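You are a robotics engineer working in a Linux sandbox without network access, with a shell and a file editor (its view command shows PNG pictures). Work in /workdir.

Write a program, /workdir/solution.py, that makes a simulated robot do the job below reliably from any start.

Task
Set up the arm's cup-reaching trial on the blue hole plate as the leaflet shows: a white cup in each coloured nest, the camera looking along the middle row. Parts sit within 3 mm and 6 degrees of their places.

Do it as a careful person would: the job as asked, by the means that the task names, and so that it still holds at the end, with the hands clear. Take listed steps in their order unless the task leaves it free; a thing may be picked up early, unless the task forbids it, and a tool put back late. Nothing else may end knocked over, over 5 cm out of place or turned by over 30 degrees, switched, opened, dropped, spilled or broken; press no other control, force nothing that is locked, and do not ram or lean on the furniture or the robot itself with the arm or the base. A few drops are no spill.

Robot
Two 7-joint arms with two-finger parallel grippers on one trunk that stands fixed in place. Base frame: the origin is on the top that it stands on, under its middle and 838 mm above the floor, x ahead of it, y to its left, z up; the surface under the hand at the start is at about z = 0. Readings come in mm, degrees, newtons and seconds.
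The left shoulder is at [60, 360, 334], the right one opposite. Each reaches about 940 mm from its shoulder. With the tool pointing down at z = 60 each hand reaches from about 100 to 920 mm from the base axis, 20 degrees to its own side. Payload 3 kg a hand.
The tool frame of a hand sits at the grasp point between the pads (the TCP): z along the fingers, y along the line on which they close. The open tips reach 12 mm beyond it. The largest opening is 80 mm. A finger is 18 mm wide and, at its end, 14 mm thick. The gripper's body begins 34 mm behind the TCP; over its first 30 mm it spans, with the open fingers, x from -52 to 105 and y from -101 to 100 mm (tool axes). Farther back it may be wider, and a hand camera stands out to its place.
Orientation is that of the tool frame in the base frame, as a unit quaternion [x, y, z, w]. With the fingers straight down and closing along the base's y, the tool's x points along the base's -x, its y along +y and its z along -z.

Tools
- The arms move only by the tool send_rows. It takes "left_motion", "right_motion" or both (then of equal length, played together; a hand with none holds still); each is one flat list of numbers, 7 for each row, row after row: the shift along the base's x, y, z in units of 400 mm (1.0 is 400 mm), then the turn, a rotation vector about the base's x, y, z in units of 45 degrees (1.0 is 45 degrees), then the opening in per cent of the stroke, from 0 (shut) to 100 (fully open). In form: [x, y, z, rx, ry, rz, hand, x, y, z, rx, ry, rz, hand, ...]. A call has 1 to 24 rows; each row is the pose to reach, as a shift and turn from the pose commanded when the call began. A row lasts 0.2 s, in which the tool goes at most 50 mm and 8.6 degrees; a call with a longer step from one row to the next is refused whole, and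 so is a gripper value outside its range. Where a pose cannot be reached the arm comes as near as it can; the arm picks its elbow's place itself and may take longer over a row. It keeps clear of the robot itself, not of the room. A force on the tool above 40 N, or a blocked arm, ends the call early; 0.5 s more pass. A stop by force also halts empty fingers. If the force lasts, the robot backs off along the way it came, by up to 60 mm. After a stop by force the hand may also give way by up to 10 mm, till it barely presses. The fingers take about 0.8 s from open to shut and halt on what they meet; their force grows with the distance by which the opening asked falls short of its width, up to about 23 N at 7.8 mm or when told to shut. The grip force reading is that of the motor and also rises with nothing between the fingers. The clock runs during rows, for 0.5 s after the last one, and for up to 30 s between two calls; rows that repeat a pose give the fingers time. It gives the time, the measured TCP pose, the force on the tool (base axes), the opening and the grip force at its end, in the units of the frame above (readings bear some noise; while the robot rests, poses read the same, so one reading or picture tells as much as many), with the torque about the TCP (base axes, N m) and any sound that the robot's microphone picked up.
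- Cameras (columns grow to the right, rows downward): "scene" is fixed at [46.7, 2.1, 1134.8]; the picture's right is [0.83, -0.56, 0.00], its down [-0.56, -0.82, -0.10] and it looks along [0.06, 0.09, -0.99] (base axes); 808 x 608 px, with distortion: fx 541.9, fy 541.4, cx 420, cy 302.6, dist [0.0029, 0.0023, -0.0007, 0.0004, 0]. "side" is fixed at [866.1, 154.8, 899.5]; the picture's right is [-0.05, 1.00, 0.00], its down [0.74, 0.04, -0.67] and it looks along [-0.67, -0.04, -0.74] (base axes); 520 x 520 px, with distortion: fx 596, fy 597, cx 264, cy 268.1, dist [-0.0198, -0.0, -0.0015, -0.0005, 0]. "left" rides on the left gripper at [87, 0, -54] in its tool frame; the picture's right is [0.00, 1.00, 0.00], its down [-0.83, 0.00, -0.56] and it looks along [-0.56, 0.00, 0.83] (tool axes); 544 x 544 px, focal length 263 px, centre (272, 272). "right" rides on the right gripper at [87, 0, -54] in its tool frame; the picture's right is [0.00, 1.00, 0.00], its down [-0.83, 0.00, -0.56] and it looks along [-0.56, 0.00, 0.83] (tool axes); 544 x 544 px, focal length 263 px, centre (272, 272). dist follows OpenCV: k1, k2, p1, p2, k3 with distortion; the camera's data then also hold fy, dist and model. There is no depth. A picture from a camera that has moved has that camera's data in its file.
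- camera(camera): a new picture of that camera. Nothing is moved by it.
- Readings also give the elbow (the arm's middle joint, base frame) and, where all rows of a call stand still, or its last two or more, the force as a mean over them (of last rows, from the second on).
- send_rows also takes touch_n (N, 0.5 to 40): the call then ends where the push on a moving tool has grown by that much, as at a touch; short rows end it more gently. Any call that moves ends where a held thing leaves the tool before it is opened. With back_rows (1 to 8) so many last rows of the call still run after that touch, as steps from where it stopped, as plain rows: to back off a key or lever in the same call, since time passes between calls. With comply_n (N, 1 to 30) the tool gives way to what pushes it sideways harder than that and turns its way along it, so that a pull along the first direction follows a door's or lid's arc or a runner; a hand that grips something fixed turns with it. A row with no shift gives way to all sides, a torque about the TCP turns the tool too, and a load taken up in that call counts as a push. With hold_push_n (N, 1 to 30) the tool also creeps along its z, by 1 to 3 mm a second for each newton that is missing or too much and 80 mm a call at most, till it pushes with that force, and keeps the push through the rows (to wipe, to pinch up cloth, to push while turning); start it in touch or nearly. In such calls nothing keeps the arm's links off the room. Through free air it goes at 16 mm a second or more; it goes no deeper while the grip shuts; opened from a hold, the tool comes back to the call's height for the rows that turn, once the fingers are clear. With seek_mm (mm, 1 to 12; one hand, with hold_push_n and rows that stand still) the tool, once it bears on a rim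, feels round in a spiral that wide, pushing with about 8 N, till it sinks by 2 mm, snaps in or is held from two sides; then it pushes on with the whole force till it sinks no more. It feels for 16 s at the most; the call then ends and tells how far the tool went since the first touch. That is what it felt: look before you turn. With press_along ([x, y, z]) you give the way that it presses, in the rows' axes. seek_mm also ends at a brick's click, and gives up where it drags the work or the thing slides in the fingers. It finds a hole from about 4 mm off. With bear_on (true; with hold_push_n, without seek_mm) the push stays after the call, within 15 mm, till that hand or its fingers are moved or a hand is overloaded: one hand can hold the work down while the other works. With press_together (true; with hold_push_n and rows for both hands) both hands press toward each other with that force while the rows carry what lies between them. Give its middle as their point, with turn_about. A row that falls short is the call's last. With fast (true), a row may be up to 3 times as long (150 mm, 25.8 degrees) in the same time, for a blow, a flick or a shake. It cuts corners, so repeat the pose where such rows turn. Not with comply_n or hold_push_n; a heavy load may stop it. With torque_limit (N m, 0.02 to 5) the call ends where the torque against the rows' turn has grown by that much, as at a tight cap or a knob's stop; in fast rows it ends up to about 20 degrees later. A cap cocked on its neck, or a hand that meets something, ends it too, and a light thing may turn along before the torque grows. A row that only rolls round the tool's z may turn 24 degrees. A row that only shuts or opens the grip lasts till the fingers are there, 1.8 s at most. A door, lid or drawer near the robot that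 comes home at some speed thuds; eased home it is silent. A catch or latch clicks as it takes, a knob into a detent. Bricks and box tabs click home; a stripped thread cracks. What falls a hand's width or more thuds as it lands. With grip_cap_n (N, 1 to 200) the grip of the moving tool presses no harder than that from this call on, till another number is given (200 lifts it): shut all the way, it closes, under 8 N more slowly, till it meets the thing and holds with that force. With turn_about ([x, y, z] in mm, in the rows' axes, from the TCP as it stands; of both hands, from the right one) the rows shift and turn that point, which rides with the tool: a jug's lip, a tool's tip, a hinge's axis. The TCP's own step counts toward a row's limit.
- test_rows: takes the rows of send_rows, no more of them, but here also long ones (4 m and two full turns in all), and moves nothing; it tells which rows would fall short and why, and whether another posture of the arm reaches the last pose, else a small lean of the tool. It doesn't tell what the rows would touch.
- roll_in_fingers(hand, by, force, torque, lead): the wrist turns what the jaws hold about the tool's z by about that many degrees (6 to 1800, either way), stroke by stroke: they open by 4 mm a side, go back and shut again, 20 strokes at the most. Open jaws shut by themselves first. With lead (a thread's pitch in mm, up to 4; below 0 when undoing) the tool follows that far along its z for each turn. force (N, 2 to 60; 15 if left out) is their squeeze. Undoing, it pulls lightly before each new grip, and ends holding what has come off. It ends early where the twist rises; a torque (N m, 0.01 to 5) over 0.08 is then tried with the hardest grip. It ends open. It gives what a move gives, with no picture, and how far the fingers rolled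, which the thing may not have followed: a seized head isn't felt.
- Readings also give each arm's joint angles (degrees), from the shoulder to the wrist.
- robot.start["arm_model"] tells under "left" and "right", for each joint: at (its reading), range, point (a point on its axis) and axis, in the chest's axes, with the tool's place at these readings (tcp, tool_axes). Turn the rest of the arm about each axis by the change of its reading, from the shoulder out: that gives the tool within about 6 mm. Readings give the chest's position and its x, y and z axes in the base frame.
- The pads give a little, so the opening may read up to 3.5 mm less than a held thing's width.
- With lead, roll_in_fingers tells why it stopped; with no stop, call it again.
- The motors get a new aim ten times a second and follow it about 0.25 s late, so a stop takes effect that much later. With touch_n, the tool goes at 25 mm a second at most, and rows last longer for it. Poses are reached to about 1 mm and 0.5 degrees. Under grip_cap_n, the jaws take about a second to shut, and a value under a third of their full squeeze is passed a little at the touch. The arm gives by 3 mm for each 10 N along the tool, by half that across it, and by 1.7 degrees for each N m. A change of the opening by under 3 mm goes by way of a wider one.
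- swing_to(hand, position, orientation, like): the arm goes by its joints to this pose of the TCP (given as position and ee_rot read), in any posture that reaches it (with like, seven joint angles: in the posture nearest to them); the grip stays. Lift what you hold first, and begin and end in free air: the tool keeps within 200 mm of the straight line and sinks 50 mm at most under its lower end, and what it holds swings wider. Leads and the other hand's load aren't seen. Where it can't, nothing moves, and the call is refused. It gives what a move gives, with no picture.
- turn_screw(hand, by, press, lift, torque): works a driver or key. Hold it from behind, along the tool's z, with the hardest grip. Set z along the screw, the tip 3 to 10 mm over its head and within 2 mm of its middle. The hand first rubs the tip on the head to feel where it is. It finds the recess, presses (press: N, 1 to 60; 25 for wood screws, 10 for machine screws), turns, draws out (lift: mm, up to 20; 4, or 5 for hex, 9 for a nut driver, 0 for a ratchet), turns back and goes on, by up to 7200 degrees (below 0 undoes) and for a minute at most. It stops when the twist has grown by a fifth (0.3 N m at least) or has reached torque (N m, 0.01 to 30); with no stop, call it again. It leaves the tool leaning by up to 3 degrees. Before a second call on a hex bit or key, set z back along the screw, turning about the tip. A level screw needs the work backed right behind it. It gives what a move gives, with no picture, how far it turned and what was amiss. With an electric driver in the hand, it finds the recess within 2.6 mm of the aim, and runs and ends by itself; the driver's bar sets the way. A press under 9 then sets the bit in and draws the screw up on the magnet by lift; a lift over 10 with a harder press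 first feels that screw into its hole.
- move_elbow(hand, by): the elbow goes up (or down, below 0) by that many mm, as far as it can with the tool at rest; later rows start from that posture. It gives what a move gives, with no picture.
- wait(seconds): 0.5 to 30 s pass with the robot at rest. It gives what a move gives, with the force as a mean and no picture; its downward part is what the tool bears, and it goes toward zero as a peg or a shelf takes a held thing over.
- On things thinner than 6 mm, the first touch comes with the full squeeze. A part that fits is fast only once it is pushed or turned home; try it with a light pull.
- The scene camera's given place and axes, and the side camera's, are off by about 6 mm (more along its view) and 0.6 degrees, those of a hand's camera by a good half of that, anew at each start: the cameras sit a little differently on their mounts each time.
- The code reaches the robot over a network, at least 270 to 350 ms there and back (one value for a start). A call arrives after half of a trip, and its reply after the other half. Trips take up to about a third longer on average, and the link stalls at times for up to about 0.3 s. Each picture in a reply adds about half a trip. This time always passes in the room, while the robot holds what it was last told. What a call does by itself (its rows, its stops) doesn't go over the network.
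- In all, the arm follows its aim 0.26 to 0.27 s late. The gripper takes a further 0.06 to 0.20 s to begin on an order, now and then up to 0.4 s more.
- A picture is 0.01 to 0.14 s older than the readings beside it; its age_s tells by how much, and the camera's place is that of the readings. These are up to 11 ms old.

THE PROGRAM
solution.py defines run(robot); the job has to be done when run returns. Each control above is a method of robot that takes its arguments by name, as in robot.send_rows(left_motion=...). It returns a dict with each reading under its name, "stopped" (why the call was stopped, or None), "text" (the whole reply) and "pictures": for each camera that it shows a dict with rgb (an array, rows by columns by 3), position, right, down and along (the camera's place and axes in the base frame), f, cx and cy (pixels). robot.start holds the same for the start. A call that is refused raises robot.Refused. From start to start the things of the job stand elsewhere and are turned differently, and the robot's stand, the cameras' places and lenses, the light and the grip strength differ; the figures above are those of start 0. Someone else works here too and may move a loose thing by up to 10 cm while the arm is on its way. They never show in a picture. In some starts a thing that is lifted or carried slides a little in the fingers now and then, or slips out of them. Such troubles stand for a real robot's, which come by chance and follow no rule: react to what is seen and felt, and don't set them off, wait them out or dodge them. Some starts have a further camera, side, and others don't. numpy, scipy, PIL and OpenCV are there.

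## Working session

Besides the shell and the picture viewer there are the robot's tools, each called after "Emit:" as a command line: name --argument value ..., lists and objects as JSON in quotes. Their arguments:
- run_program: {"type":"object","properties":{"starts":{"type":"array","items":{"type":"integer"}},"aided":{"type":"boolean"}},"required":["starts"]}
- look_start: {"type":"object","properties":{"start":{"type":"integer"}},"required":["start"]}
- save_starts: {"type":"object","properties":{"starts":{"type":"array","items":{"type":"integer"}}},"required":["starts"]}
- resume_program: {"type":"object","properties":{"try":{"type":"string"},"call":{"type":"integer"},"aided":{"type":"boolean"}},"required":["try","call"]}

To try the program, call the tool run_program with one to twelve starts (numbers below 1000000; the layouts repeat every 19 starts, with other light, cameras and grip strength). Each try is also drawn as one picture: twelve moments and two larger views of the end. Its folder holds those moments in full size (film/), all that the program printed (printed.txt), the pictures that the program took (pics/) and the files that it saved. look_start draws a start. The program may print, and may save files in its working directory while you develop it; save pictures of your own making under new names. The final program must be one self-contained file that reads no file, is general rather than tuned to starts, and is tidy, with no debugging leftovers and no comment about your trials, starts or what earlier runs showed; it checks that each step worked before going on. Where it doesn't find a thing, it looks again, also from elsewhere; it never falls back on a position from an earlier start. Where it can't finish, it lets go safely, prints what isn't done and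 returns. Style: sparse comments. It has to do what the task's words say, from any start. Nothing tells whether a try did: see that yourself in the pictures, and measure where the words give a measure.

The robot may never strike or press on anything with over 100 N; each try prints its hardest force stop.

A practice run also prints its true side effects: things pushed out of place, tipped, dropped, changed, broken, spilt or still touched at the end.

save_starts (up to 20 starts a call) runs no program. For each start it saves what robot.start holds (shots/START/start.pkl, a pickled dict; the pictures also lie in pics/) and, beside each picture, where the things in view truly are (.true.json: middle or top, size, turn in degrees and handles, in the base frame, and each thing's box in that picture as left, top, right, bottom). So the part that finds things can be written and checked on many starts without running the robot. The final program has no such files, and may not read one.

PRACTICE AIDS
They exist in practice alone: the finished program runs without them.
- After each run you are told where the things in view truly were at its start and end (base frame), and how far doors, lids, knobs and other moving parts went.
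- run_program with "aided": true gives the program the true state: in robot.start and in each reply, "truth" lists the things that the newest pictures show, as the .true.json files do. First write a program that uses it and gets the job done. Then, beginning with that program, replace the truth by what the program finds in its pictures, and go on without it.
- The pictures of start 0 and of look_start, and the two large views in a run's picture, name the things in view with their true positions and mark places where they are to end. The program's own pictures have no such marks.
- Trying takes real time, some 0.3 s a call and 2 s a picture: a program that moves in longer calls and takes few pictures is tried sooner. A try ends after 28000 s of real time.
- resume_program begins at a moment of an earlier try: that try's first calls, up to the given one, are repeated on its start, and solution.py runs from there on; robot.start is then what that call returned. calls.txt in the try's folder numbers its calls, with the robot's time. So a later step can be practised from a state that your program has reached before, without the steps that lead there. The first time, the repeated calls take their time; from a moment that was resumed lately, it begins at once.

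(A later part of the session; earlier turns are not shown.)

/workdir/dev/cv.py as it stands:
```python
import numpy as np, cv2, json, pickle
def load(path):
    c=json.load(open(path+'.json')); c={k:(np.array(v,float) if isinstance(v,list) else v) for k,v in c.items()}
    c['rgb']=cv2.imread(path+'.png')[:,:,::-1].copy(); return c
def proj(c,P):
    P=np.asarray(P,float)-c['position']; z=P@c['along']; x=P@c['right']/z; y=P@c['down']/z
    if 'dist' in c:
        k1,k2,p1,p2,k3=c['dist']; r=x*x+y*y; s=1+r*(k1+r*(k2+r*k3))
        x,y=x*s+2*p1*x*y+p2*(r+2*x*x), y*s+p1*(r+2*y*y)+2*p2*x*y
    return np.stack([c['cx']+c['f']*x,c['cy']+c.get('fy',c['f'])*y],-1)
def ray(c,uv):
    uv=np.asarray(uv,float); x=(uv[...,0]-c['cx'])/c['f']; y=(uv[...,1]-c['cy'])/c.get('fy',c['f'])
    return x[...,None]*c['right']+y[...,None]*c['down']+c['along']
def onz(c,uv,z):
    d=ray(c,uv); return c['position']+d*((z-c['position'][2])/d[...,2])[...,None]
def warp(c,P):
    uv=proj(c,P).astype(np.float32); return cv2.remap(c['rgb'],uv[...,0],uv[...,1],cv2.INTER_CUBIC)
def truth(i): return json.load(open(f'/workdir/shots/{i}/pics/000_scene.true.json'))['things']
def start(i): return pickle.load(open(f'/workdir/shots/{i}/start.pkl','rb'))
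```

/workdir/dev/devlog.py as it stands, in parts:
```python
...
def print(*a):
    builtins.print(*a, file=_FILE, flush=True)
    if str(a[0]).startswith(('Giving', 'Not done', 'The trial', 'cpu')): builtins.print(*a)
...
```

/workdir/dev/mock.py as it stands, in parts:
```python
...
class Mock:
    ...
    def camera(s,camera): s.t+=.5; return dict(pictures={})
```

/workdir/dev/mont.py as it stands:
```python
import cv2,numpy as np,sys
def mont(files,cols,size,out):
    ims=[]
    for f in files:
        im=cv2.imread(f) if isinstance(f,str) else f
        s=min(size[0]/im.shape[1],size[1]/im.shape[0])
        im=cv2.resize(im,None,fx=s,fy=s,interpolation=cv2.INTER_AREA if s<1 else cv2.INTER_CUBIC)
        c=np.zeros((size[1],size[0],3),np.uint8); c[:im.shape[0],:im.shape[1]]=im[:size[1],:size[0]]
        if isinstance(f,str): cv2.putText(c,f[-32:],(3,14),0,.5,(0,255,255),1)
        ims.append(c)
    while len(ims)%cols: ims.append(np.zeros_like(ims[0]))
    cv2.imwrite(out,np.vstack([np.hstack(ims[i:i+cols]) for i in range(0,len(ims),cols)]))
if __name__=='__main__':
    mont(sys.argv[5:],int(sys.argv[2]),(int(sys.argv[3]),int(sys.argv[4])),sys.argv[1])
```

View /tmp/m.png

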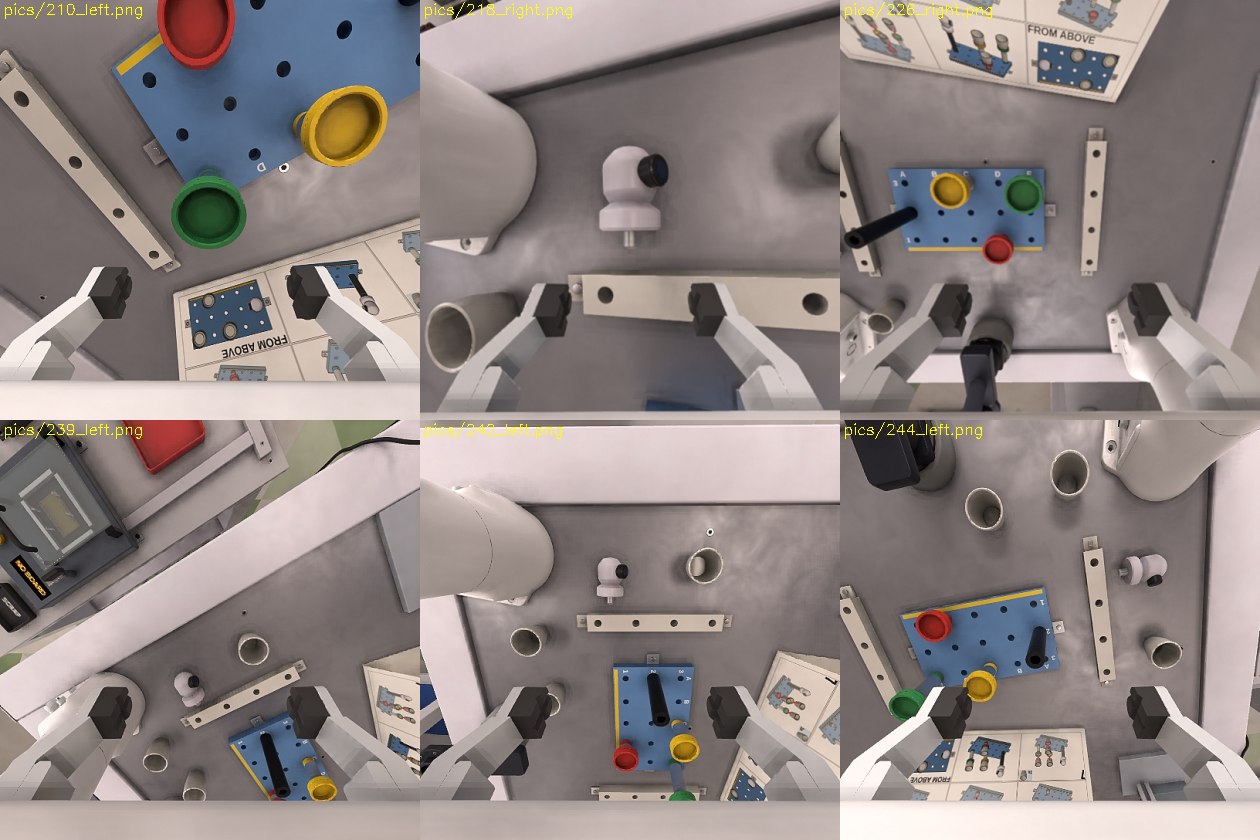

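Emit:
run_program --starts '[1006,1007,1008,1009,1010,1011]'

```text
start 1006: the program ran to its end; ended at 457 s after 216 calls; force stops 0; side effects: none; picture: runs/032_start1006/film.png
truly, at the start (base frame, mm): short post middle [165.0, -211.0, 22.0], turned -98.0 degrees; red cup nest middle [412.0, 96.0, 14.0], turned -88.0 degrees; white trial cup middle [127.0, 202.0, 25.0], turned 77.0 degrees; medium post middle [100.0, 16.0, 35.0], turned 178.0 degrees; yellow cup nest middle [207.0, 185.0, 14.0], turned -90.0 degrees; white trial cup middle [177.0, 421.0, 25.0], turned -18.0 degrees; tall post middle [414.0, -114.0, 47.0], turned -66.0 degrees; green cup nest middle [429.0, 197.0, 15.0], turned 74.0 degrees; white trial cup middle [463.0, 445.0, 25.0], turned 72.0 degrees; camera mast middle [415.0, -165.0, 69.0], turned -90.0 degrees; white trial camera middle [299.0, 360.0, 39.0], turned -96.0 degrees; leaflet middle [616.0, -18.0, 133.0], turned -99.0 degrees
truly, at the end (base frame, mm): short post middle [255.0, 5.0, 26.0], turned -128.0 degrees; red cup nest middle [255.0, 5.0, 49.0], turned 26.0 degrees; white trial cup middle [255.0, 6.0, 79.0], turned 33.0 degrees; medium post middle [365.0, 60.0, 39.0], turned -167.0 degrees; yellow cup nest middle [365.0, 60.0, 74.0], turned -64.0 degrees; white trial cup middle [364.0, -51.0, 129.0], turned -123.0 degrees; tall post middle [365.0, -50.0, 51.0], turned -110.0 degrees; green cup nest middle [365.0, -50.0, 99.0], turned 44.0 degrees; white trial cup middle [366.0, 59.0, 104.0], turned 72.0 degrees; camera mast middle [310.0, 170.0, 69.0], turned -166.0 degrees; white trial camera middle [310.0, 167.0, 158.0], turned 1.0 degrees
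truly, parts that move: tester lid clamp turns from 0 (shut) to 90 (open) degrees: 90 at the start, 90 to 90 on the way, 90 at the end; tester lid turns from 0 (shut) to 100 (open) degrees: -0 at the start, -0 to -0 on the way, -0 at the end; cell camera head turns from -90 (shut) to 90 (open) degrees: 0 at the start, 0 to 0 on the way, 0 at the end; sprung pin bed slides from 0 (shut) to 1 (open) mm: -0 at the start, -0 to -0 on the way, -0 at the end; flash button slides from 0 (shut) to 4 (open) mm: -0 at the start, -0 to -0 on the way, -0 at the end
The trial is set up.

start 1007: the program ran to its end; ended at 566 s after 262 calls; force stops 0; side effects: none; picture: runs/032_start1007/film.png
truly, at the start (base frame, mm): short post middle [416.0, 66.0, 22.0], turned -50.0 degrees; red cup nest middle [298.0, 400.0, 15.0], turned 6.0 degrees; white trial cup middle [138.0, 195.0, 25.0], turned 92.0 degrees; medium post middle [176.0, -25.0, 13.0], turned -91.0 degrees; yellow cup nest middle [406.0, -42.0, 14.0], turned -82.0 degrees; white trial cup middle [452.0, 385.0, 25.0], turned 59.0 degrees; tall post middle [21.0, -126.0, 47.0], turned 143.0 degrees; green cup nest middle [100.0, 11.0, 15.0], turned 111.0 degrees; white trial cup middle [437.0, 149.0, 25.0], turned -3.0 degrees; camera mast middle [415.0, -165.0, 69.0], turned -90.0 degrees; white trial camera middle [337.0, 222.0, 39.0], turned -121.0 degrees; leaflet middle [613.0, 21.0, 133.0], turned -83.0 degrees; cell camera head middle [877.0, 481.0, 123.0], turned to 0.0 degrees (shut -90.0, open 90.0); camera lead middle [802.0, 571.0, 19.0]; cell camera lens middle [898.0, 456.0, 132.0], turned to -0.1 degrees (shut -15.0, open 60.0)
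truly, at the end (base frame, mm): short post middle [255.0, 5.0, 26.0], turned -110.0 degrees; red cup nest middle [255.0, 6.0, 49.0], turned 52.0 degrees; white trial cup middle [255.0, 6.0, 79.0], turned 47.0 degrees; medium post middle [365.0, 60.0, 39.0], turned 171.0 degrees; yellow cup nest middle [365.0, 60.0, 74.0], turned -79.0 degrees; white trial cup middle [366.0, -50.0, 129.0], turned 58.0 degrees; tall post middle [365.0, -50.0, 51.0], turned 173.0 degrees; green cup nest middle [365.0, -50.0, 99.0], turned 96.0 degrees; white trial cup middle [365.0, 62.0, 104.0], turned -32.0 degrees; camera mast middle [310.0, 170.0, 69.0], turned 149.0 degrees; white trial camera middle [310.0, 167.0, 158.0], turned -1.0 degrees
truly, parts that move: cell camera head turns from -90 (shut) to 90 (open) degrees: 0 at the start, 0 to 0 on the way, 0 at the end; cell camera lens turns from -15 (shut) to 60 (open) degrees: -0.1 at the start, -0.1 to -0.1 on the way, -0.1 at the end; tester lid clamp turns from 0 (shut) to 90 (open) degrees: 90 at the start, 90 to 90 on the way, 90 at the end; tester lid turns from 0 (shut) to 100 (open) degrees: -0 at the start, -0 to -0 on the way, -0 at the end
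The trial is set up.

start 1008: the program ran to its end; ended at 487 s after 226 calls; force stops 0; side effects: none; picture: runs/032_start1008/film.png
truly, at the start (base frame, mm): short post middle [401.0, -158.0, 22.0], turned 83.0 degrees; red cup nest middle [140.0, 75.0, 15.0], turned -58.0 degrees; white trial cup middle [280.0, 196.0, 25.0], turned -151.0 degrees; medium post middle [262.0, -280.0, 35.0], turned 173.0 degrees; yellow cup nest middle [265.0, 367.0, 15.0], turned -54.0 degrees; white trial cup middle [392.0, 320.0, 25.0], turned -119.0 degrees; tall post middle [507.0, -301.0, 47.0], turned 118.0 degrees; green cup nest middle [105.0, -54.0, 15.0], turned -116.0 degrees; white trial cup middle [478.0, 322.0, 25.0], turned 95.0 degrees; camera mast middle [415.0, -215.0, 69.0], turned -90.0 degrees; white trial camera middle [172.0, 169.0, 39.0], turned -168.0 degrees; leaflet middle [600.0, -18.0, 133.0], turned -85.0 degrees; cell camera head middle [877.0, 431.0, 123.0], turned to 0.0 degrees (shut -90.0, open 90.0); cell camera lens middle [898.0, 406.0, 132.0], turned to -0.1 degrees (shut -15.0, open 60.0); camera lead middle [802.0, 521.0, 19.0]
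truly, at the end (base frame, mm): short post middle [255.0, -45.0, 26.0], turned 112.0 degrees; red cup nest middle [255.0, -44.0, 49.0], turned -133.0 degrees; white trial cup middle [255.0, -44.0, 79.0], turned 134.0 degrees; medium post middle [365.0, 10.0, 39.0], turned 173.0 degrees; yellow cup nest middle [365.0, 11.0, 74.0], turned -40.0 degrees; white trial cup middle [365.0, 10.0, 104.0], turned -120.0 degrees; tall post middle [365.0, -100.0, 51.0], turned 132.0 degrees; green cup nest middle [365.0, -100.0, 99.0], turned -116.0 degrees; white trial cup middle [364.0, -100.0, 129.0], turned 80.0 degrees; camera mast middle [310.0, 120.0, 69.0], turned -76.0 degrees; white trial camera middle [310.0, 117.0, 158.0], turned 0.0 degrees
truly, parts that move: cell camera head turns from -90 (shut) to 90 (open) degrees: 0 at the start, 0 to 0 on the way, 0 at the end; cell camera lens turns from -15 (shut) to 60 (open) degrees: -0.1 at the start, -0.1 to -0.1 on the way, -0.1 at the end; tester lid clamp turns from 0 (shut) to 90 (open) degrees: 90 at the start, 90 to 90 on the way, 90 at the end; tester lid turns from 0 (shut) to 100 (open) degrees: -0 at the start, -0 to -0 on the way, -0 at the end
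The trial is set up.

start 1009: the program ran to its end; ended at 489 s after 216 calls; force stops 0; side effects: none; picture: runs/032_start1009/film.png
truly, at the start (base frame, mm): short post middle [76.0, -132.0, 22.0], turned 164.0 degrees; red cup nest middle [169.0, 100.0, 15.0], turned -14.0 degrees; white trial cup middle [73.0, 205.0, 25.0], turned 48.0 degrees; medium post middle [192.0, -81.0, 35.0], turned -43.0 degrees; yellow cup nest middle [422.0, 41.0, 14.0], turned -150.0 degrees; white trial cup middle [310.0, 371.0, 25.0], turned 6.0 degrees; tall post middle [123.0, -60.0, 47.0], turned -69.0 degrees; green cup nest middle [508.0, 291.0, 15.0], turned 119.0 degrees; white trial cup middle [292.0, 272.0, 25.0], turned 157.0 degrees; camera mast middle [415.0, -215.0, 69.0], turned -90.0 degrees; white trial camera middle [429.0, 172.0, 39.0], turned -70.0 degrees; leaflet middle [609.0, -5.0, 133.0], turned -82.0 degrees
truly, at the end (base frame, mm): short post middle [255.0, -45.0, 26.0], turned -167.0 degrees; red cup nest middle [256.0, -45.0, 49.0], turned 2.0 degrees; white trial cup middle [255.0, -45.0, 79.0], turned 123.0 degrees; medium post middle [365.0, 10.0, 39.0], turned 2.0 degrees; yellow cup nest middle [366.0, 10.0, 74.0], turned -101.0 degrees; white trial cup middle [365.0, -101.0, 129.0], turned -99.0 degrees; tall post middle [365.0, -100.0, 51.0], turned -10.0 degrees; green cup nest middle [365.0, -100.0, 99.0], turned 87.0 degrees; white trial cup middle [365.0, 10.0, 104.0], turned 97.0 degrees; camera mast middle [310.0, 120.0, 69.0], turned -74.0 degrees; white trial camera middle [310.0, 117.0, 158.0], turned -2.0 degrees
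truly, parts that move: tester lid clamp turns from 0 (shut) to 90 (open) degrees: 90 at the start, 90 to 90 on the way, 90 at the end; cell camera head turns from -90 (shut) to 90 (open) degrees: 0 at the start, 0 to 0 on the way, 0 at the end; tester lid turns from 0 (shut) to 100 (open) degrees: -0 at the start, -0 to -0 on the way, -0 at the end; sprung pin bed slides from 0 (shut) to 1 (open) mm: -0 at the start, -0 to -0 on the way, -0 at the end
The trial is set up.

start 1010: the program ran to its end; ended at 564 s after 254 calls; force stops 0; side effects: none; picture: runs/032_start1010/film.png
truly, at the start (base frame, mm): short post middle [210.0, -310.0, 22.0], turned 83.0 degrees; red cup nest middle [297.0, 191.0, 15.0], turned 117.0 degrees; white trial cup middle [377.0, 353.0, 25.0], turned 75.0 degrees; medium post middle [37.0, 80.0, 35.0], turned -67.0 degrees; yellow cup nest middle [110.0, -52.0, 14.0], turned -174.0 degrees; white trial cup middle [406.0, 242.0, 25.0], turned -164.0 degrees; tall post middle [85.0, -127.0, 47.0], turned 16.0 degrees; green cup nest middle [323.0, 55.0, 14.0], turned 92.0 degrees; white trial cup middle [250.0, 346.0, 25.0], turned -132.0 degrees; camera mast middle [315.0, -215.0, 69.0], turned -90.0 degrees; white trial camera middle [52.0, 157.0, 39.0], turned 178.0 degrees; leaflet middle [473.0, -102.0, 133.0], turned -91.0 degrees; cell camera head middle [777.0, 431.0, 123.0], turned to 0.0 degrees (shut -90.0, open 90.0); cell camera lens middle [798.0, 406.0, 132.0], turned to -0.1 degrees (shut -15.0, open 60.0); camera lead middle [702.0, 521.0, 19.0]; cell camera middle [776.0, 452.0, 87.0], turned -90.0 degrees
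truly, at the end (base frame, mm): short post middle [155.0, -45.0, 26.0], turned 68.0 degrees; red cup nest middle [155.0, -46.0, 49.0], turned 42.0 degrees; white trial cup middle [265.0, -100.0, 129.0], turned 76.0 degrees; medium post middle [265.0, 10.0, 39.0], turned -111.0 degrees; yellow cup nest middle [265.0, 10.0, 74.0], turned 145.0 degrees; white trial cup middle [155.0, -46.0, 79.0], turned 121.0 degrees; tall post middle [265.0, -100.0, 51.0], turned 46.0 degrees; green cup nest middle [265.0, -100.0, 99.0], turned 101.0 degrees; white trial cup middle [265.0, 9.0, 104.0], turned 168.0 degrees; camera mast middle [210.0, 120.0, 69.0], turned -120.0 degrees; white trial camera middle [211.0, 117.0, 158.0], turned 0.0 degrees
truly, parts that move: cell camera head turns from -90 (shut) to 90 (open) degrees: 0 at the start, 0 to 0 on the way, 0 at the end; cell camera lens turns from -15 (shut) to 60 (open) degrees: -0.1 at the start, -0.1 to -0.1 on the way, -0.1 at the end; tester lid clamp turns from 0 (shut) to 90 (open) degrees: 90 at the start, 90 to 90 on the way, 90 at the end; tester lid turns from 0 (shut) to 100 (open) degrees: -0 at the start, -0 to -0 on the way, -0 at the end
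The trial is set up.

start 1011: the program ran to its end; ended at 742 s after 221 calls; force stops 0; side effects: none; picture: runs/032_start1011/film.png
truly, at the start (base frame, mm): short post middle [440.0, -54.0, 22.0], turned 106.0 degrees; red cup nest middle [208.0, -42.0, 14.0], turned -176.0 degrees; white trial cup middle [138.0, 56.0, 25.0], turned 86.0 degrees; medium post middle [426.0, -142.0, 35.0], turned 51.0 degrees; yellow cup nest middle [442.0, 91.0, 15.0], turned -104.0 degrees; white trial cup middle [137.0, 150.0, 25.0], turned 129.0 degrees; tall post middle [170.0, -145.0, 13.0], turned 2.0 degrees; green cup nest middle [366.0, 195.0, 14.0], turned 112.0 degrees; white trial cup middle [307.0, 359.0, 25.0], turned 53.0 degrees; camera mast middle [415.0, -215.0, 69.0], turned -90.0 degrees; white trial camera middle [494.0, 297.0, 39.0], turned 18.0 degrees; leaflet middle [588.0, 6.0, 133.0], turned -89.0 degrees
truly, at the end (base frame, mm): short post middle [255.0, -45.0, 26.0], turned 121.0 degrees; red cup nest middle [208.0, -42.0, 14.0], turned -176.0 degrees; white trial cup middle [138.0, 56.0, 25.0], turned 86.0 degrees; medium post middle [365.0, 10.0, 39.0], turned 36.0 degrees; yellow cup nest middle [442.0, 91.0, 15.0], turned -104.0 degrees; white trial cup middle [137.0, 150.0, 25.0], turned 129.0 degrees; tall post middle [365.0, -100.0, 51.0], turned -85.0 degrees; green cup nest middle [366.0, 195.0, 14.0], turned 112.0 degrees; white trial cup middle [307.0, 359.0, 25.0], turned 53.0 degrees; camera mast middle [492.0, -438.0, 13.0], turned -80.0 degrees; white trial camera middle [494.0, 297.0, 39.0], turned 18.0 degrees
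truly, parts that move: tester lid clamp turns from 0 (shut) to 90 (open) degrees: 90 at the start, 90 to 90 on the way, 90 at the end
Giving up: I find no place for the mast.
Not done: mast, red nest, yellow nest, green nest, camera, cup, cup, cup
```

View /workdir/runs/032_start1011/film.png

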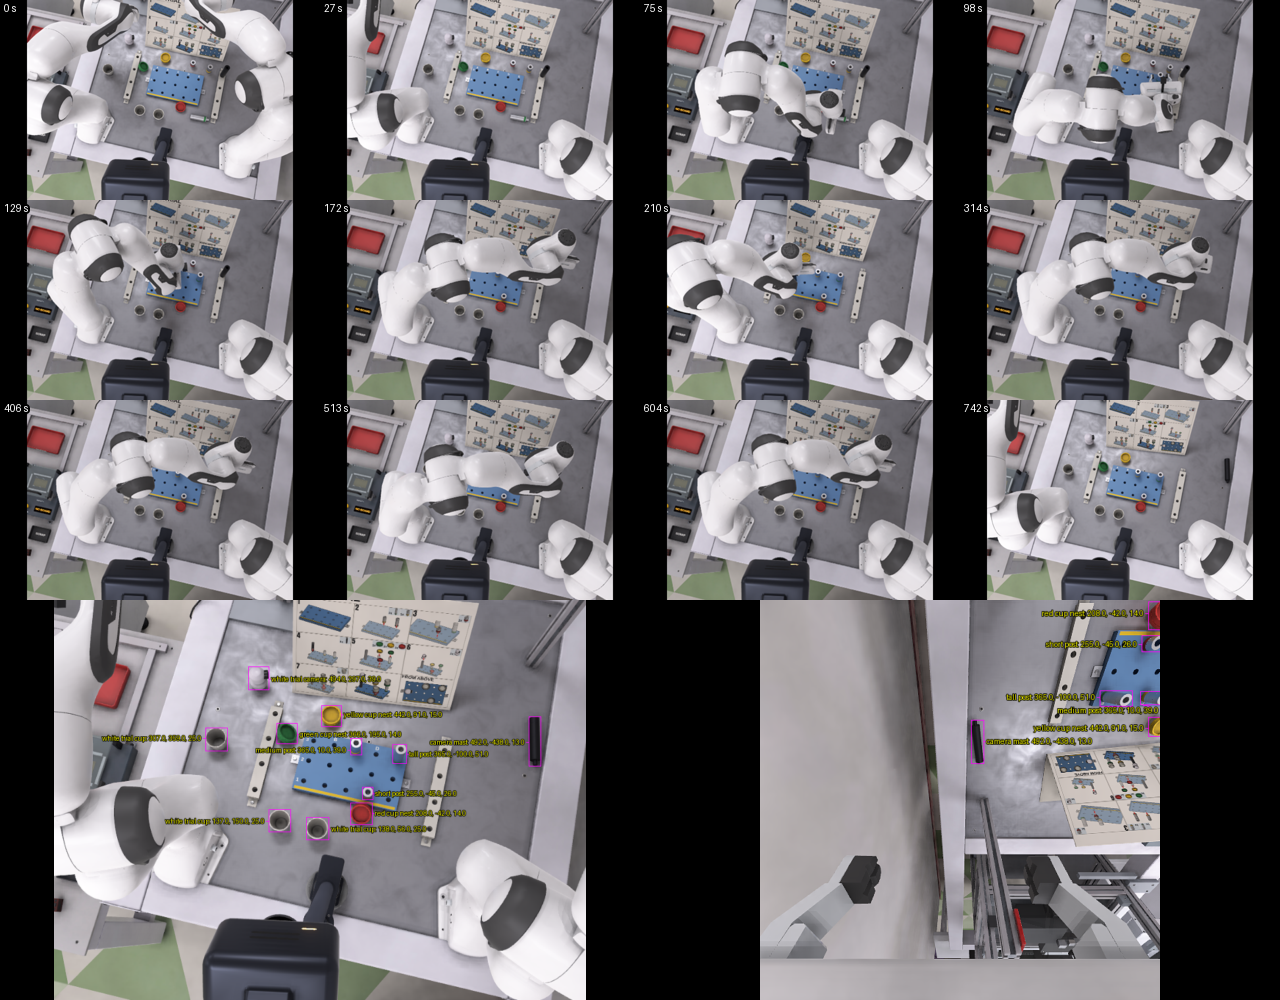

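```bash
cd /workdir; cd runs/032_start1011; cat printed.txt; awk '{printf "%s:%d:%s ", $1,$2,substr($4,1,2)}' calls.txt | fold -w 200 | sed -n 4,30p; cat > /workdir/dev/shots.py <<'E'
import glob,sys,os
sys.path.insert(0,'/workdir/dev')
from mont import mont
import cv2
d=glob.glob('/workdir/runs/'+sys.argv[1])[0]; os.chdir(d)
calls=[l.split() for l in open('calls.txt')]
cam=[int(c[0]) for c in calls if c[3]=='camera']
pics=sorted(f for f in glob.glob('pics/*.png') if not f.startswith('pics/000'))
m=dict(zip(cam,pics))
a,b=int(sys.argv[2]),int(sys.argv[3])
ks=[k for k in cam if a<=k<=b]
ims=[]
for k in ks:
    im=cv2.imread(m[k]); cv2.putText(im,f'call {k} {m[k][5:-4]}',(5,25),0,.8,(0,255,255),2); ims.append(im)
cols=int(sys.argv[4]) if len(sys.argv)>4 else 4
mont(ims,cols,(1280//cols,1280//cols),'/tmp/m.png'); print(ks)
E
```

```text
Giving up: I find no place for the mast.
Not done: mast, red nest, yellow nest, green nest, camera, cup, cup, cup
66:153:ca 67:157:se 68:158:se 69:161:se 70:163:se 71:165:se 72:165:ca 73:172:sw 74:173:se 75:173:ca 76:178:se 77:179:se 78:181:se 79:184:sw 80:186:sw 81:186:ca 82:189:se 83:192:se 84:209:se 85:211:se 
86:214:sw 87:214:ca 88:217:se 89:220:se 90:237:se 91:239:se 92:242:sw 93:243:ca 94:246:se 95:249:se 96:266:se 97:267:se 98:270:sw 99:272:sw 100:272:ca 101:275:se 102:278:se 103:296:se 104:297:se 105:3
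00:sw 106:300:ca 107:303:se 108:306:se 109:313:se 110:315:se 111:318:sw 112:319:ca 113:322:se 114:323:se 115:326:se 116:343:se 117:345:se 118:349:sw 119:350:ca 120:353:se 121:356:se 122:362:se 123:364
:se 124:365:sw 125:365:ca 126:368:se 127:371:se 128:375:se 129:377:se 130:378:sw 131:379:ca 132:382:se 133:383:se 134:384:se 135:385:se 136:388:se 137:405:se 138:407:se 139:408:sw 140:408:ca 141:412:s
e 142:415:se 143:432:se 144:433:se 145:435:sw 146:435:ca 147:439:se 148:442:se 149:459:se 150:461:se 151:462:sw 152:462:ca 153:465:se 154:468:se 155:486:se 156:487:se 157:489:sw 158:491:sw 159:491:ca 
160:495:se 161:498:se 162:506:se 163:508:se 164:512:sw 165:516:sw 166:516:ca 167:520:se 168:521:se 169:524:se 170:541:se 171:543:se 172:545:sw 173:545:ca 174:548:se 175:552:se 176:559:se 177:561:se 17
8:568:sw 179:568:ca 180:571:se 181:572:se 182:575:se 183:592:se 184:594:se 185:595:sw 186:596:ca 187:599:se 188:600:se 189:603:se 190:620:se 191:622:se 192:623:sw 193:624:ca 194:627:se 195:630:se 196:
647:se 197:648:se 198:650:sw 199:650:ca 200:653:se 201:656:se 202:673:se 203:675:se 204:676:sw 205:676:ca 206:680:se 207:683:se 208:700:se 209:702:se 210:703:sw 211:703:ca 212:706:se 213:709:se 214:72
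7:se 215:728:se 216:731:se 217:732:se 218:734:se 219:736:se 220:739:sw 221:742:sw 
```

```bash
cd /workdir; python3 dev/shots.py '032_start1011' 70 125 4
```

```text
[72, 75, 81, 87, 93, 100, 106, 112, 119, 125]
```

View /tmp/m.png

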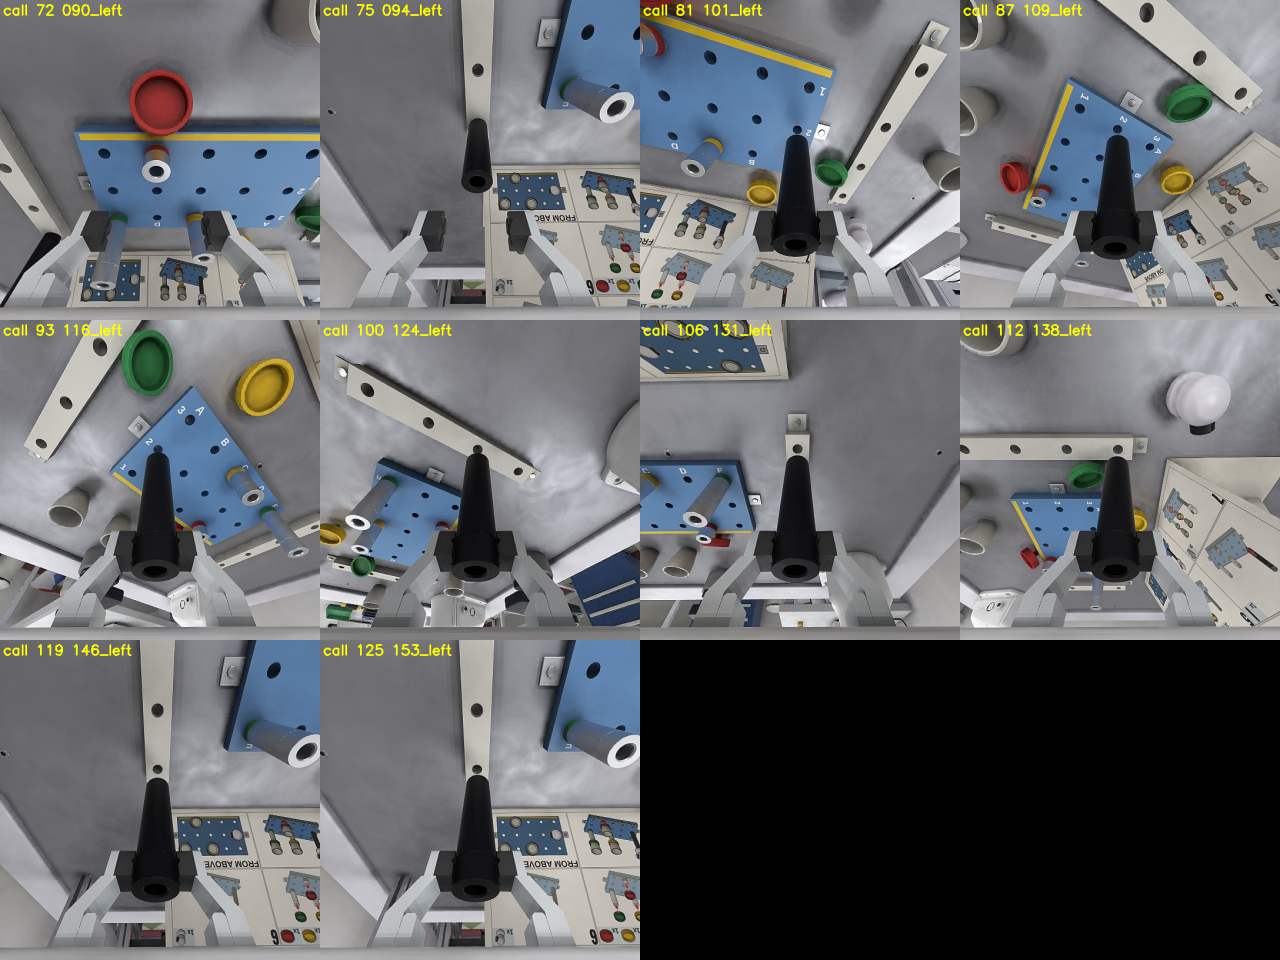

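```bash
cd /workdir; cp solution.py /tmp/final_031.py; cat dev/data.py; cat dev/devlog.py; cat runs/032_start1011/pics/101_left.json; cat > solution.py <<'E'
import numpy as np
def run(robot):
    r = robot.camera(camera='left')
    print({k: r[k] for k in r if k.startswith('left_')})
    for t in r['truth']:
        if 'mast' in str(t): print(t)
    for c in ('scene', 'side', 'right'):
        try:
            r = robot.camera(camera=c)
            print(c, [t for t in r['truth'] if 'mast' in str(t)])
        except Exception as e: print(e)
E
```

```text
import sys,glob,pickle,json,time,os; sys.path.insert(0,'/workdir/dev')
import numpy as np, cv2
from cv import load, truth
from mont import mont
np.set_printoptions(suppress=True,precision=2,linewidth=190)
for f in sorted(glob.glob(os.environ.get('SRC','/workdir/src')+'/*.py')): exec(compile(open(f).read(),f,'exec'))
def survey_dir(i): return f'/workdir/data/{i}'
def fake_arm(h,q):
    a=Arm.__new__(Arm); a.hand=h; a.q=q; return a
def survey(i):
    d=survey_dir(i); L=pickle.load(open(d+'/log.pkl','rb'))
    fs=sorted(f[:-4] for f in glob.glob(d+'/pics/*.png') if ('left' in f or 'right' in f) and '/000_' not in f)
    V=[]
    for f,l in zip(fs,L):
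        p=load(f); o='left' if l[0]=='right' else 'right'
        v=View(p,l[0],l[3],np.eye(4),arm_solids(l[0],l[1])[:12]+arm_solids(o,l[4])); v.rgb=p['rgb']; V.append(v)
    return V
def world(i):
    W=World()
    W.views=survey(i)
    W.find_furniture(); return W
def calibrated(i):
    W=world(i); return W.views,W.plate,W.mounts
class Run:
    def __init__(self,name):
        self.d=glob.glob(f'/workdir/runs/{name}')[0]; self.L=pickle.load(open(self.d+'/log.pkl','rb'))
        self.fs=sorted(f[:-4] for f in glob.glob(self.d+'/pics/*.png') if ('left' in f[-10:] or 'right' in f[-10:]) and '/000_' not in f)
    def view(self,k,mount=None):
        l=self.L[k]; p=load(self.fs[k]); h=l['hand']
        v=View(p,h,l['width'],l['mount'] if mount is None else mount,arm_solids(h,l['q'])[:12]+arm_solids(OTHER[h],l['other_q'])); v.rgb=p['rgb']; return v
    def world(self,k,views=()):
        l=self.L[k]; W=World(); W.plate,W.leaflet,W.parts,W.held=l['plate'],l['leaflet'],dict(l['parts']),l['held']
        for m in self.L[:k:-1]+self.L[:k+1]:
            if m['plate'] is not None: W.mounts[m['hand']]=m['mount']
        W.views=[self.view(j,W.mounts[self.L[j]['hand']]) for j in views]
        return W
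def draw(v,shape,T,size=260,gamma=.8,marks=True):
    uv=v.project(spot(T,shape.middle)[None])[0]; d=np.linalg.norm(v.place[:3,3]-spot(T,shape.middle)); r=max(shape.length/2+12,42)*263/d*1.25; s=size/2/r
    A=np.array([[s,0,size/2-s*uv[0]],[0,s,size/2-s*uv[1]]]); im=cv2.warpAffine(v.rgb[:,:,::-1].copy(),A,(size,size),flags=cv2.INTER_CUBIC); im=np.uint8(255*(im/255.)**gamma)
    p,w,q,_=shape.outline(spot(np.linalg.inv(T),v.place[:3,3]))
    for x in (v.project(carry(T,p))@A[:,:2].T+A[:,2]) if marks else []: cv2.circle(im,tuple(np.int32(x*8)),8,(255,0,255),-1,cv2.LINE_AA,3)
    return im
NAMES={'tall post':'tall post','medium post':'medium post','short post':'short post','camera mast':'mast','green cup nest':'green nest','yellow cup nest':'yellow nest','red cup nest':'red nest','white trial camera':'camera','white trial cup':'cup 1'}
def true_of(l,name,near):
    c=[t for t in (l['truth'] or []) if SHAPES.get(NAMES.get(t['name'])) is SHAPES[name]]
    return min(c,key=lambda t:np.linalg.norm(np.array(t['centre'])-near)) if c else None
def mid(name,T): return spot(T,SHAPES[name].middle+((0,-3.3,0) if name=='camera' else 0))

import builtins, pickle, time
np.set_printoptions(suppress=True, precision=2, linewidth=200)
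_LOG, _FILE, _SWINGS = [], open('log.txt', 'w'), []
def print(*a):
    builtins.print(*a, file=_FILE, flush=True)
    if str(a[0]).startswith(('Giving', 'Not done', 'The trial', 'cpu')): builtins.print(*a)
def DEV_LOG(job, arm, view, reply):
    w = job.world
    _LOG.append(dict(hand=arm.hand, q=arm.q, tool=arm.tool, width=arm.width, other_q=job.arms[OTHER[arm.hand]].q, mount=w.mounts[arm.hand], plate=w.plate,
                     leaflet=w.leaflet, parts=dict(w.parts), held=w.held, grip=job.grip, t=arm.t, truth=reply.get('truth')))
    print('   picture', len(_LOG) - 1, None if w.plate is None else w.plate[:3, 3].round(2), w.mounts[arm.hand][:3, 3].round(1))
def DEV_SAVE(job):
    pickle.dump(_LOG, open('log.pkl', 'wb')); print('cpu', round(time.process_time()))
{"position": [226.4, 97.9, 219.4], "right": [-0.2618, 0.9651, 0.0014], "down": [0.7977, 0.2156, 0.5632], "along": [0.5433, 0.1485, -0.8263], "f": 263.0, "cx": 272.0, "cy": 272.0, "age_s": 0.029}
```

Emit:
resume_program --try "032_start1011" --call 81 --aided true

```text
start 1011: the program ran to its end; ended at 185 s after 4 calls; force stops 0; side effects: trial mast is still touched; picture: runs/033_start1011/film.png
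truly, at the start (base frame, mm): short post middle [440.0, -54.0, 22.0], turned 106.0 degrees; red cup nest middle [208.0, -42.0, 14.0], turned -176.0 degrees; white trial cup middle [138.0, 56.0, 25.0], turned 86.0 degrees; medium post middle [426.0, -142.0, 35.0], turned 51.0 degrees; yellow cup nest middle [442.0, 91.0, 15.0], turned -104.0 degrees; white trial cup middle [137.0, 150.0, 25.0], turned 129.0 degrees; tall post middle [170.0, -145.0, 13.0], turned 2.0 degrees; green cup nest middle [366.0, 195.0, 14.0], turned 112.0 degrees; white trial cup middle [307.0, 359.0, 25.0], turned 53.0 degrees; camera mast middle [415.0, -215.0, 69.0], turned -90.0 degrees; white trial camera middle [494.0, 297.0, 39.0], turned 18.0 degrees; leaflet middle [588.0, 6.0, 133.0], turned -89.0 degrees
truly, at the end (base frame, mm): short post middle [255.0, -45.0, 26.0], turned 121.0 degrees; red cup nest middle [208.0, -42.0, 14.0], turned -176.0 degrees; white trial cup middle [138.0, 56.0, 25.0], turned 86.0 degrees; medium post middle [365.0, 10.0, 39.0], turned 36.0 degrees; yellow cup nest middle [442.0, 91.0, 15.0], turned -104.0 degrees; white trial cup middle [137.0, 150.0, 25.0], turned 129.0 degrees; tall post middle [365.0, -100.0, 51.0], turned -86.0 degrees; green cup nest middle [366.0, 195.0, 14.0], turned 112.0 degrees; white trial cup middle [307.0, 359.0, 25.0], turned 53.0 degrees; camera mast middle [310.0, 120.0, 108.0], turned -73.0 degrees; white trial camera middle [494.0, 297.0, 39.0], turned 18.0 degrees; leaflet middle [588.0, 6.0, 133.0], turned -89.0 degrees
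{}
{'name': 'camera mast', 'centre': [310.0, 120.0, 108.0], 'size': [26.0, 26.0, 129.0], 'yaw': -73.0, 'tilt': 0, 'foot_top_z': [43.0, 172.0]}
scene [{'name': 'camera mast', 'centre': [310.0, 120.0, 108.0], 'size': [26.0, 26.0, 129.0], 'yaw': -73.0, 'tilt': 0, 'foot_top_z': [43.0, 172.0]}]
side [{'name': 'camera mast', 'centre': [310.0, 120.0, 108.0], 'size': [26.0, 26.0, 129.0], 'yaw': -73.0, 'tilt': 0, 'foot_top_z': [43.0, 172.0]}]
right [{'name': 'camera mast', 'centre': [310.0, 120.0, 108.0], 'size': [26.0, 26.0, 129.0], 'yaw': -73.0, 'tilt': 0, 'foot_top_z': [43.0, 172.0]}]
```

```bash
cd /workdir; cp /tmp/final_031.py solution.py; cd dev; grep -l fit_in_hand *.py | xargs ls -lt | head; f=$(grep -l fit_in_hand *.py | xargs ls -t | head -1); cat $f; cat cv.py | head -30; sed -n 236,275p ../src/50_world.py
```

```text
-rw-r--r-- 1 agent agent 5696 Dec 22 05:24 sim.py
-rw-r--r-- 1 agent agent  702 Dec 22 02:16 w1.py
-rw-r--r-- 1 agent agent  903 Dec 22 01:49 v17.py
-rw-r--r-- 1 agent agent 1672 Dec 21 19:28 u7.py
-rw-r--r-- 1 agent agent  561 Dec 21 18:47 u6.py
"""planner-level simulation: perfect perception, kinematic robot.  sim.py layouts... | sim.py drop seed n"""
from data import *
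from mock import Mock
import builtins
G=globals(); import data
VERB=[0]
def quiet(*a):
    s=' '.join(map(str,a))
    if VERB[0]>1 or (VERB[0] and not s.startswith('  ')): builtins.print(s)
    elif not s.startswith(('  ','MOVE','PUSH','The trial')): NOTES.append(s)
data.print=quiet; NOTES=[]
data.DEV_SAVE=lambda j:None
data.fit_in_hand=lambda name,tool,grip,view,solids:grip
data.fit_lens=lambda T,*a:(T,1.)
class Sim(Job):
    def picture(s,arm): return None
    def survey(s):
        s.sweep(0); s.unsure=False
        if s.world.plate is None: s.world.plate,s.world.leaflet,s.world.parts=s.truth
    def check(s,name): return s.world.parts[name]
    def push(s,name,hand,entry,start,stroke):
        Job.push(s,name,hand,entry,start,stroke); s.moves.append(f'PUSH-{name[0]+name.split()[-1][0]}:{hand[0]}{stroke[:2].round()}z{start[2,3]:.0f}l{180-np.degrees(tilt(start)):.0f}')
    def holding(s): return s.world.held is not None
    def lower(s,target,socket):
        s.arm.slide(target@np.linalg.inv(s.grip)); s.moves.append(f"{s.world.held[0]+s.world.held.split()[-1][0]}:{s.arm.hand[0]}{s.plan.cost:.1f}"+('' if any(np.linalg.norm(gap(target,x)[0])<1 for x in s.world.seats(s.world.held)) else f'*{np.degrees(tilt(target)):.0f}')); return 0.
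def simulate(i,change=None,quick=False):
    r=Mock(data.__dict__,i); j=Sim(r); j.moves=[]; j.truth=list(pickle.load(open(f'/workdir/dev/w{i}.pkl','rb'))); j.truth[0][2,3]=0; NOTES.clear()
    if change: change(j)
    t0=time.time()
    if quick:
        j.sweep=lambda n:[]
        for h,a in j.arms.items(): r.q[h]=PARKED.copy()
        r.start=r.reply(); j.arms={h:Arm(r,h) for h in SIDE}; j.arm=j.arms['right']; j.rise=lambda *a:None
    try: j.build(); res='ok'
    except (Stuck,Trouble) as e: res='STUCK '+str(e)
    j.let_go()
    print(i,res,f'{r.t:.0f}s cpu {time.time()-t0:.0f}',' '.join(j.moves),NOTES,flush=True); return j
def fallen(name,lean,rng):
    """everything else done (or, for parts with later steps, those left where they were); this part lies somewhere"""
    def change(j):
        W=World(); W.plate,W.leaflet,W.parts=j.truth; sh=SHAPES[name]; cups=iter(['cup 1','cup 2','cup 3'])
        order=[next(cups) if k=='cup' else k for k,_ in STEPS]; me=order.index(name)
        for k,n in enumerate(order[:me]): W.parts[n]=W.seat(k)
        h=dict(sh.rests)[lean]
        for _ in range(999):
            p=W.plate@pose((rng.uniform(-330,330),rng.uniform(-400,400),0) if os.environ.get('WIDE') else (rng.uniform(-220,180),rng.uniform(-330,380),0))
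            T=pose(p[:3,3]+h*UP,turn(2,rng.uniform(0,7))@turn(1,rad(lean))@turn(2,rng.uniform(0,7)))@pose(-sh.middle)
            if name=='camera' and lean==93: T=T@level_spin(T)@spin(2,rad(rng.choice([-1,1])*rng.uniform(0,120)+rng.choice([0,180])))
            B=part_balls(name)[:,:3]; T=raised(T,-carry(T,B)[:,2].min())
            if np.all(np.abs(spot(np.linalg.inv(W.plate),p[:3,3])[:2])<(60,115)): T=raised(T,18.)
            if distance(W.hiding(name),carry(T,B)).min()>-.5 and (lean!=93 or spot(T,sh.middle)[2]%18<5.5): break
        W.parts[name]=T; print(name,lean,spot(T,sh.middle).round(),end=' ')
        j.steps_left=lambda:[k for k in Job.steps_left(j) if k<=me]
    return change
def jittered(rng):
    """estimates a little off, and one loose part moved by up to 10 cm"""
    def change(j):
        W=World(); W.plate,W.leaflet,W.parts=j.truth
        for n,T in W.parts.items():
            if T[2,3]<3 or tilt(T)>.1: W.parts[n]=nudged(T,spot(T,SHAPES[n].middle),np.r_[rng.normal(0,.7,2),0,0,0,rng.normal(0,2)])
        for _ in range(999):
            n=rng.choice(list(W.parts)); T=W.parts[n]
            if spot(T,SHAPES[n].middle)[2]>50 or (tilt(T)<.1 and T[2,3]>2): continue
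            U=pose(around(rng.uniform(40,100),0,rng.uniform(0,7)))@T; m=spot(U,SHAPES[n].middle)
            if ball_room(W.hiding(n)[1:],U,part_balls(n))>8 and np.hypot(*m[:2])>120: W.parts[n]=U; print(n,m.round(),end=' '); break
    return change
def moved_stand(dx,dy):
    def change(j):
        P,L,parts=j.truth; S=pose((310+dx-P[0,3],10+dy-P[1,3],0)); j.truth=[S@P,S@L,{n:S@T for n,T in parts.items()}]
        W=World(); W.plate,W.leaflet,W.parts=j.truth; rng=np.random.default_rng(0); print((dx,dy),end=' ')
        for n,T in W.parts.items():
            for _ in range(999):
                U=W.parts[n]; m=spot(U,SHAPES[n].middle)
                if np.hypot(*m[:2])>85 and m[0]>20 and ball_room(PEDESTALS,U,part_balls(n))>40 and (U is T or ball_room(W.hiding(n)[1:],U,part_balls(n))>15): break
                W.parts[n]=pose((rng.uniform(0,250),rng.uniform(-150,150),0))@T
    return change
def from_run(name,k=-1):
    def change(j):
        l=Run(name).L[k]; j.truth=[l['plate'],l['leaflet'],dict(l['parts'])]
    return change
if __name__=='__main__':
    a=sys.argv[1:]
    if a[0]=='-v': VERB[0]=1; a=a[1:]
    if a[0]=='drop':
        for seed in range(int(a[3]),int(a[4])):
            rng=np.random.default_rng(seed); simulate(seed%19,fallen(a[1],int(a[2]),rng),True)
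    elif a[0]=='jitter':
        for seed in range(int(a[1]),int(a[2])): print(seed,end=' '); simulate(seed%19,jittered(np.random.default_rng(seed)),True)
    elif a[0]=='stand':
        O=[(0,-50),(50,0),(-50,0),(0,100),(0,-100),(100,0),(-100,50),(-100,-50),(50,50),(-50,-50),(-100,100)]
        for seed in range(int(a[1]),int(a[2])): print(seed,end=' '); simulate(seed%19,moved_stand(*O[seed%len(O)]),True)
    elif a[0]=='run': simulate(int(a[1].split('start')[1])%19,from_run(a[1],int(a[2])),True)
    else:
        for i in map(int,a): simulate(i)
import numpy as np, cv2, json, pickle
def load(path):
    c=json.load(open(path+'.json')); c={k:(np.array(v,float) if isinstance(v,list) else v) for k,v in c.items()}
    c['rgb']=cv2.imread(path+'.png')[:,:,::-1].copy(); return c
def proj(c,P):
    P=np.asarray(P,float)-c['position']; z=P@c['along']; x=P@c['right']/z; y=P@c['down']/z
    if 'dist' in c:
        k1,k2,p1,p2,k3=c['dist']; r=x*x+y*y; s=1+r*(k1+r*(k2+r*k3))
        x,y=x*s+2*p1*x*y+p2*(r+2*x*x), y*s+p1*(r+2*y*y)+2*p2*x*y
    return np.stack([c['cx']+c['f']*x,c['cy']+c.get('fy',c['f'])*y],-1)
def ray(c,uv):
    uv=np.asarray(uv,float); x=(uv[...,0]-c['cx'])/c['f']; y=(uv[...,1]-c['cy'])/c.get('fy',c['f'])
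    return x[...,None]*c['right']+y[...,None]*c['down']+c['along']
def onz(c,uv,z):
    d=ray(c,uv); return c['position']+d*((z-c['position'][2])/d[...,2])[...,None]
def warp(c,P):
    uv=proj(c,P).astype(np.float32); return cv2.remap(c['rgb'],uv[...,0],uv[...,1],cv2.INTER_CUBIC)
def truth(i): return json.load(open(f'/workdir/shots/{i}/pics/000_scene.true.json'))['things']
def start(i): return pickle.load(open(f'/workdir/shots/{i}/start.pkl','rb'))
        self.mirages.append((SHAPES[name], self.parts.pop(name)))


def fit_in_hand(name, tool, grip, view, solids):
    """The held part's pose in the tool's frame: as it was grasped, unless it has plainly slid or turned."""
    shape, T = SHAPES[name], tool @ grip
    (x, y, z), middle = tool[:3, :3].T, spot(T, shape.middle)
    sight = unit(middle - view.place[:3, 3])
    # Two slides and a turn between the pads; the last two only take up the errors of the hand's camera.
    freedoms = np.array([np.r_[x, 0, 0, 0], np.r_[z, 0, 0, 0], np.r_[np.cross(y, middle - tool[:3, 3]) * rad(1), y],
                         np.r_[y, 0, 0, 0], np.r_[sight, 0, 0, 0]])

    def fit(start, doubts, levels):
        return refine(shape, start, [view], solids + lens_solids(name, start), freedoms * np.c_[doubts], levels, .012)

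    seen_at, score = fit(T, [.7, .7, .8, 1.2, 2], (1, 0))
    bar, seen = max(1.55 * score, DOUBTFUL), glimpses(shape, T, [view], solids + lens_solids(name, T))
    DEV_FITS[:] = score, 0  #DEV
    for angle in (0, -15, 15, -30, 30):
        slides = level_grid(np.arange(-32, 33, 4), np.arange(-8, 37, 4), angle).reshape(-1, 3)
        starts = nudged(T, middle, slides @ freedoms[:3])
        starts = starts[distance(shape.solids(np.eye(4)), spot(np.linalg.inv(starts), tool[:3, 3])) < 9]
        odds = match(shape, seen, starts, 2) - .003 * np.linalg.norm(spot(starts - T, shape.middle), axis=1)
        slid, score = fit(starts[odds.argmax()], [3, 3, 6 if angle else 2, 1.2, 0], (2, 1, 0))
        end_on = abs(sight @ slid[:3, 2]) > np.cos(rad(18))
        if not (angle and end_on): DEV_FITS[1] = max(score, DEV_FITS[1])  #DEV
        if score > bar and not (angle and end_on):
            seen_at, bar, grip = slid, score + .06, np.linalg.inv(tool) @ slid
            grip[1, 3] = 0
    if name == 'camera':
        turned, area = fit_lens(seen_at, [view], solids, 15)
        if area > PLAIN_LENS:
            return grip @ np.linalg.inv(seen_at) @ turned
    return grip
```

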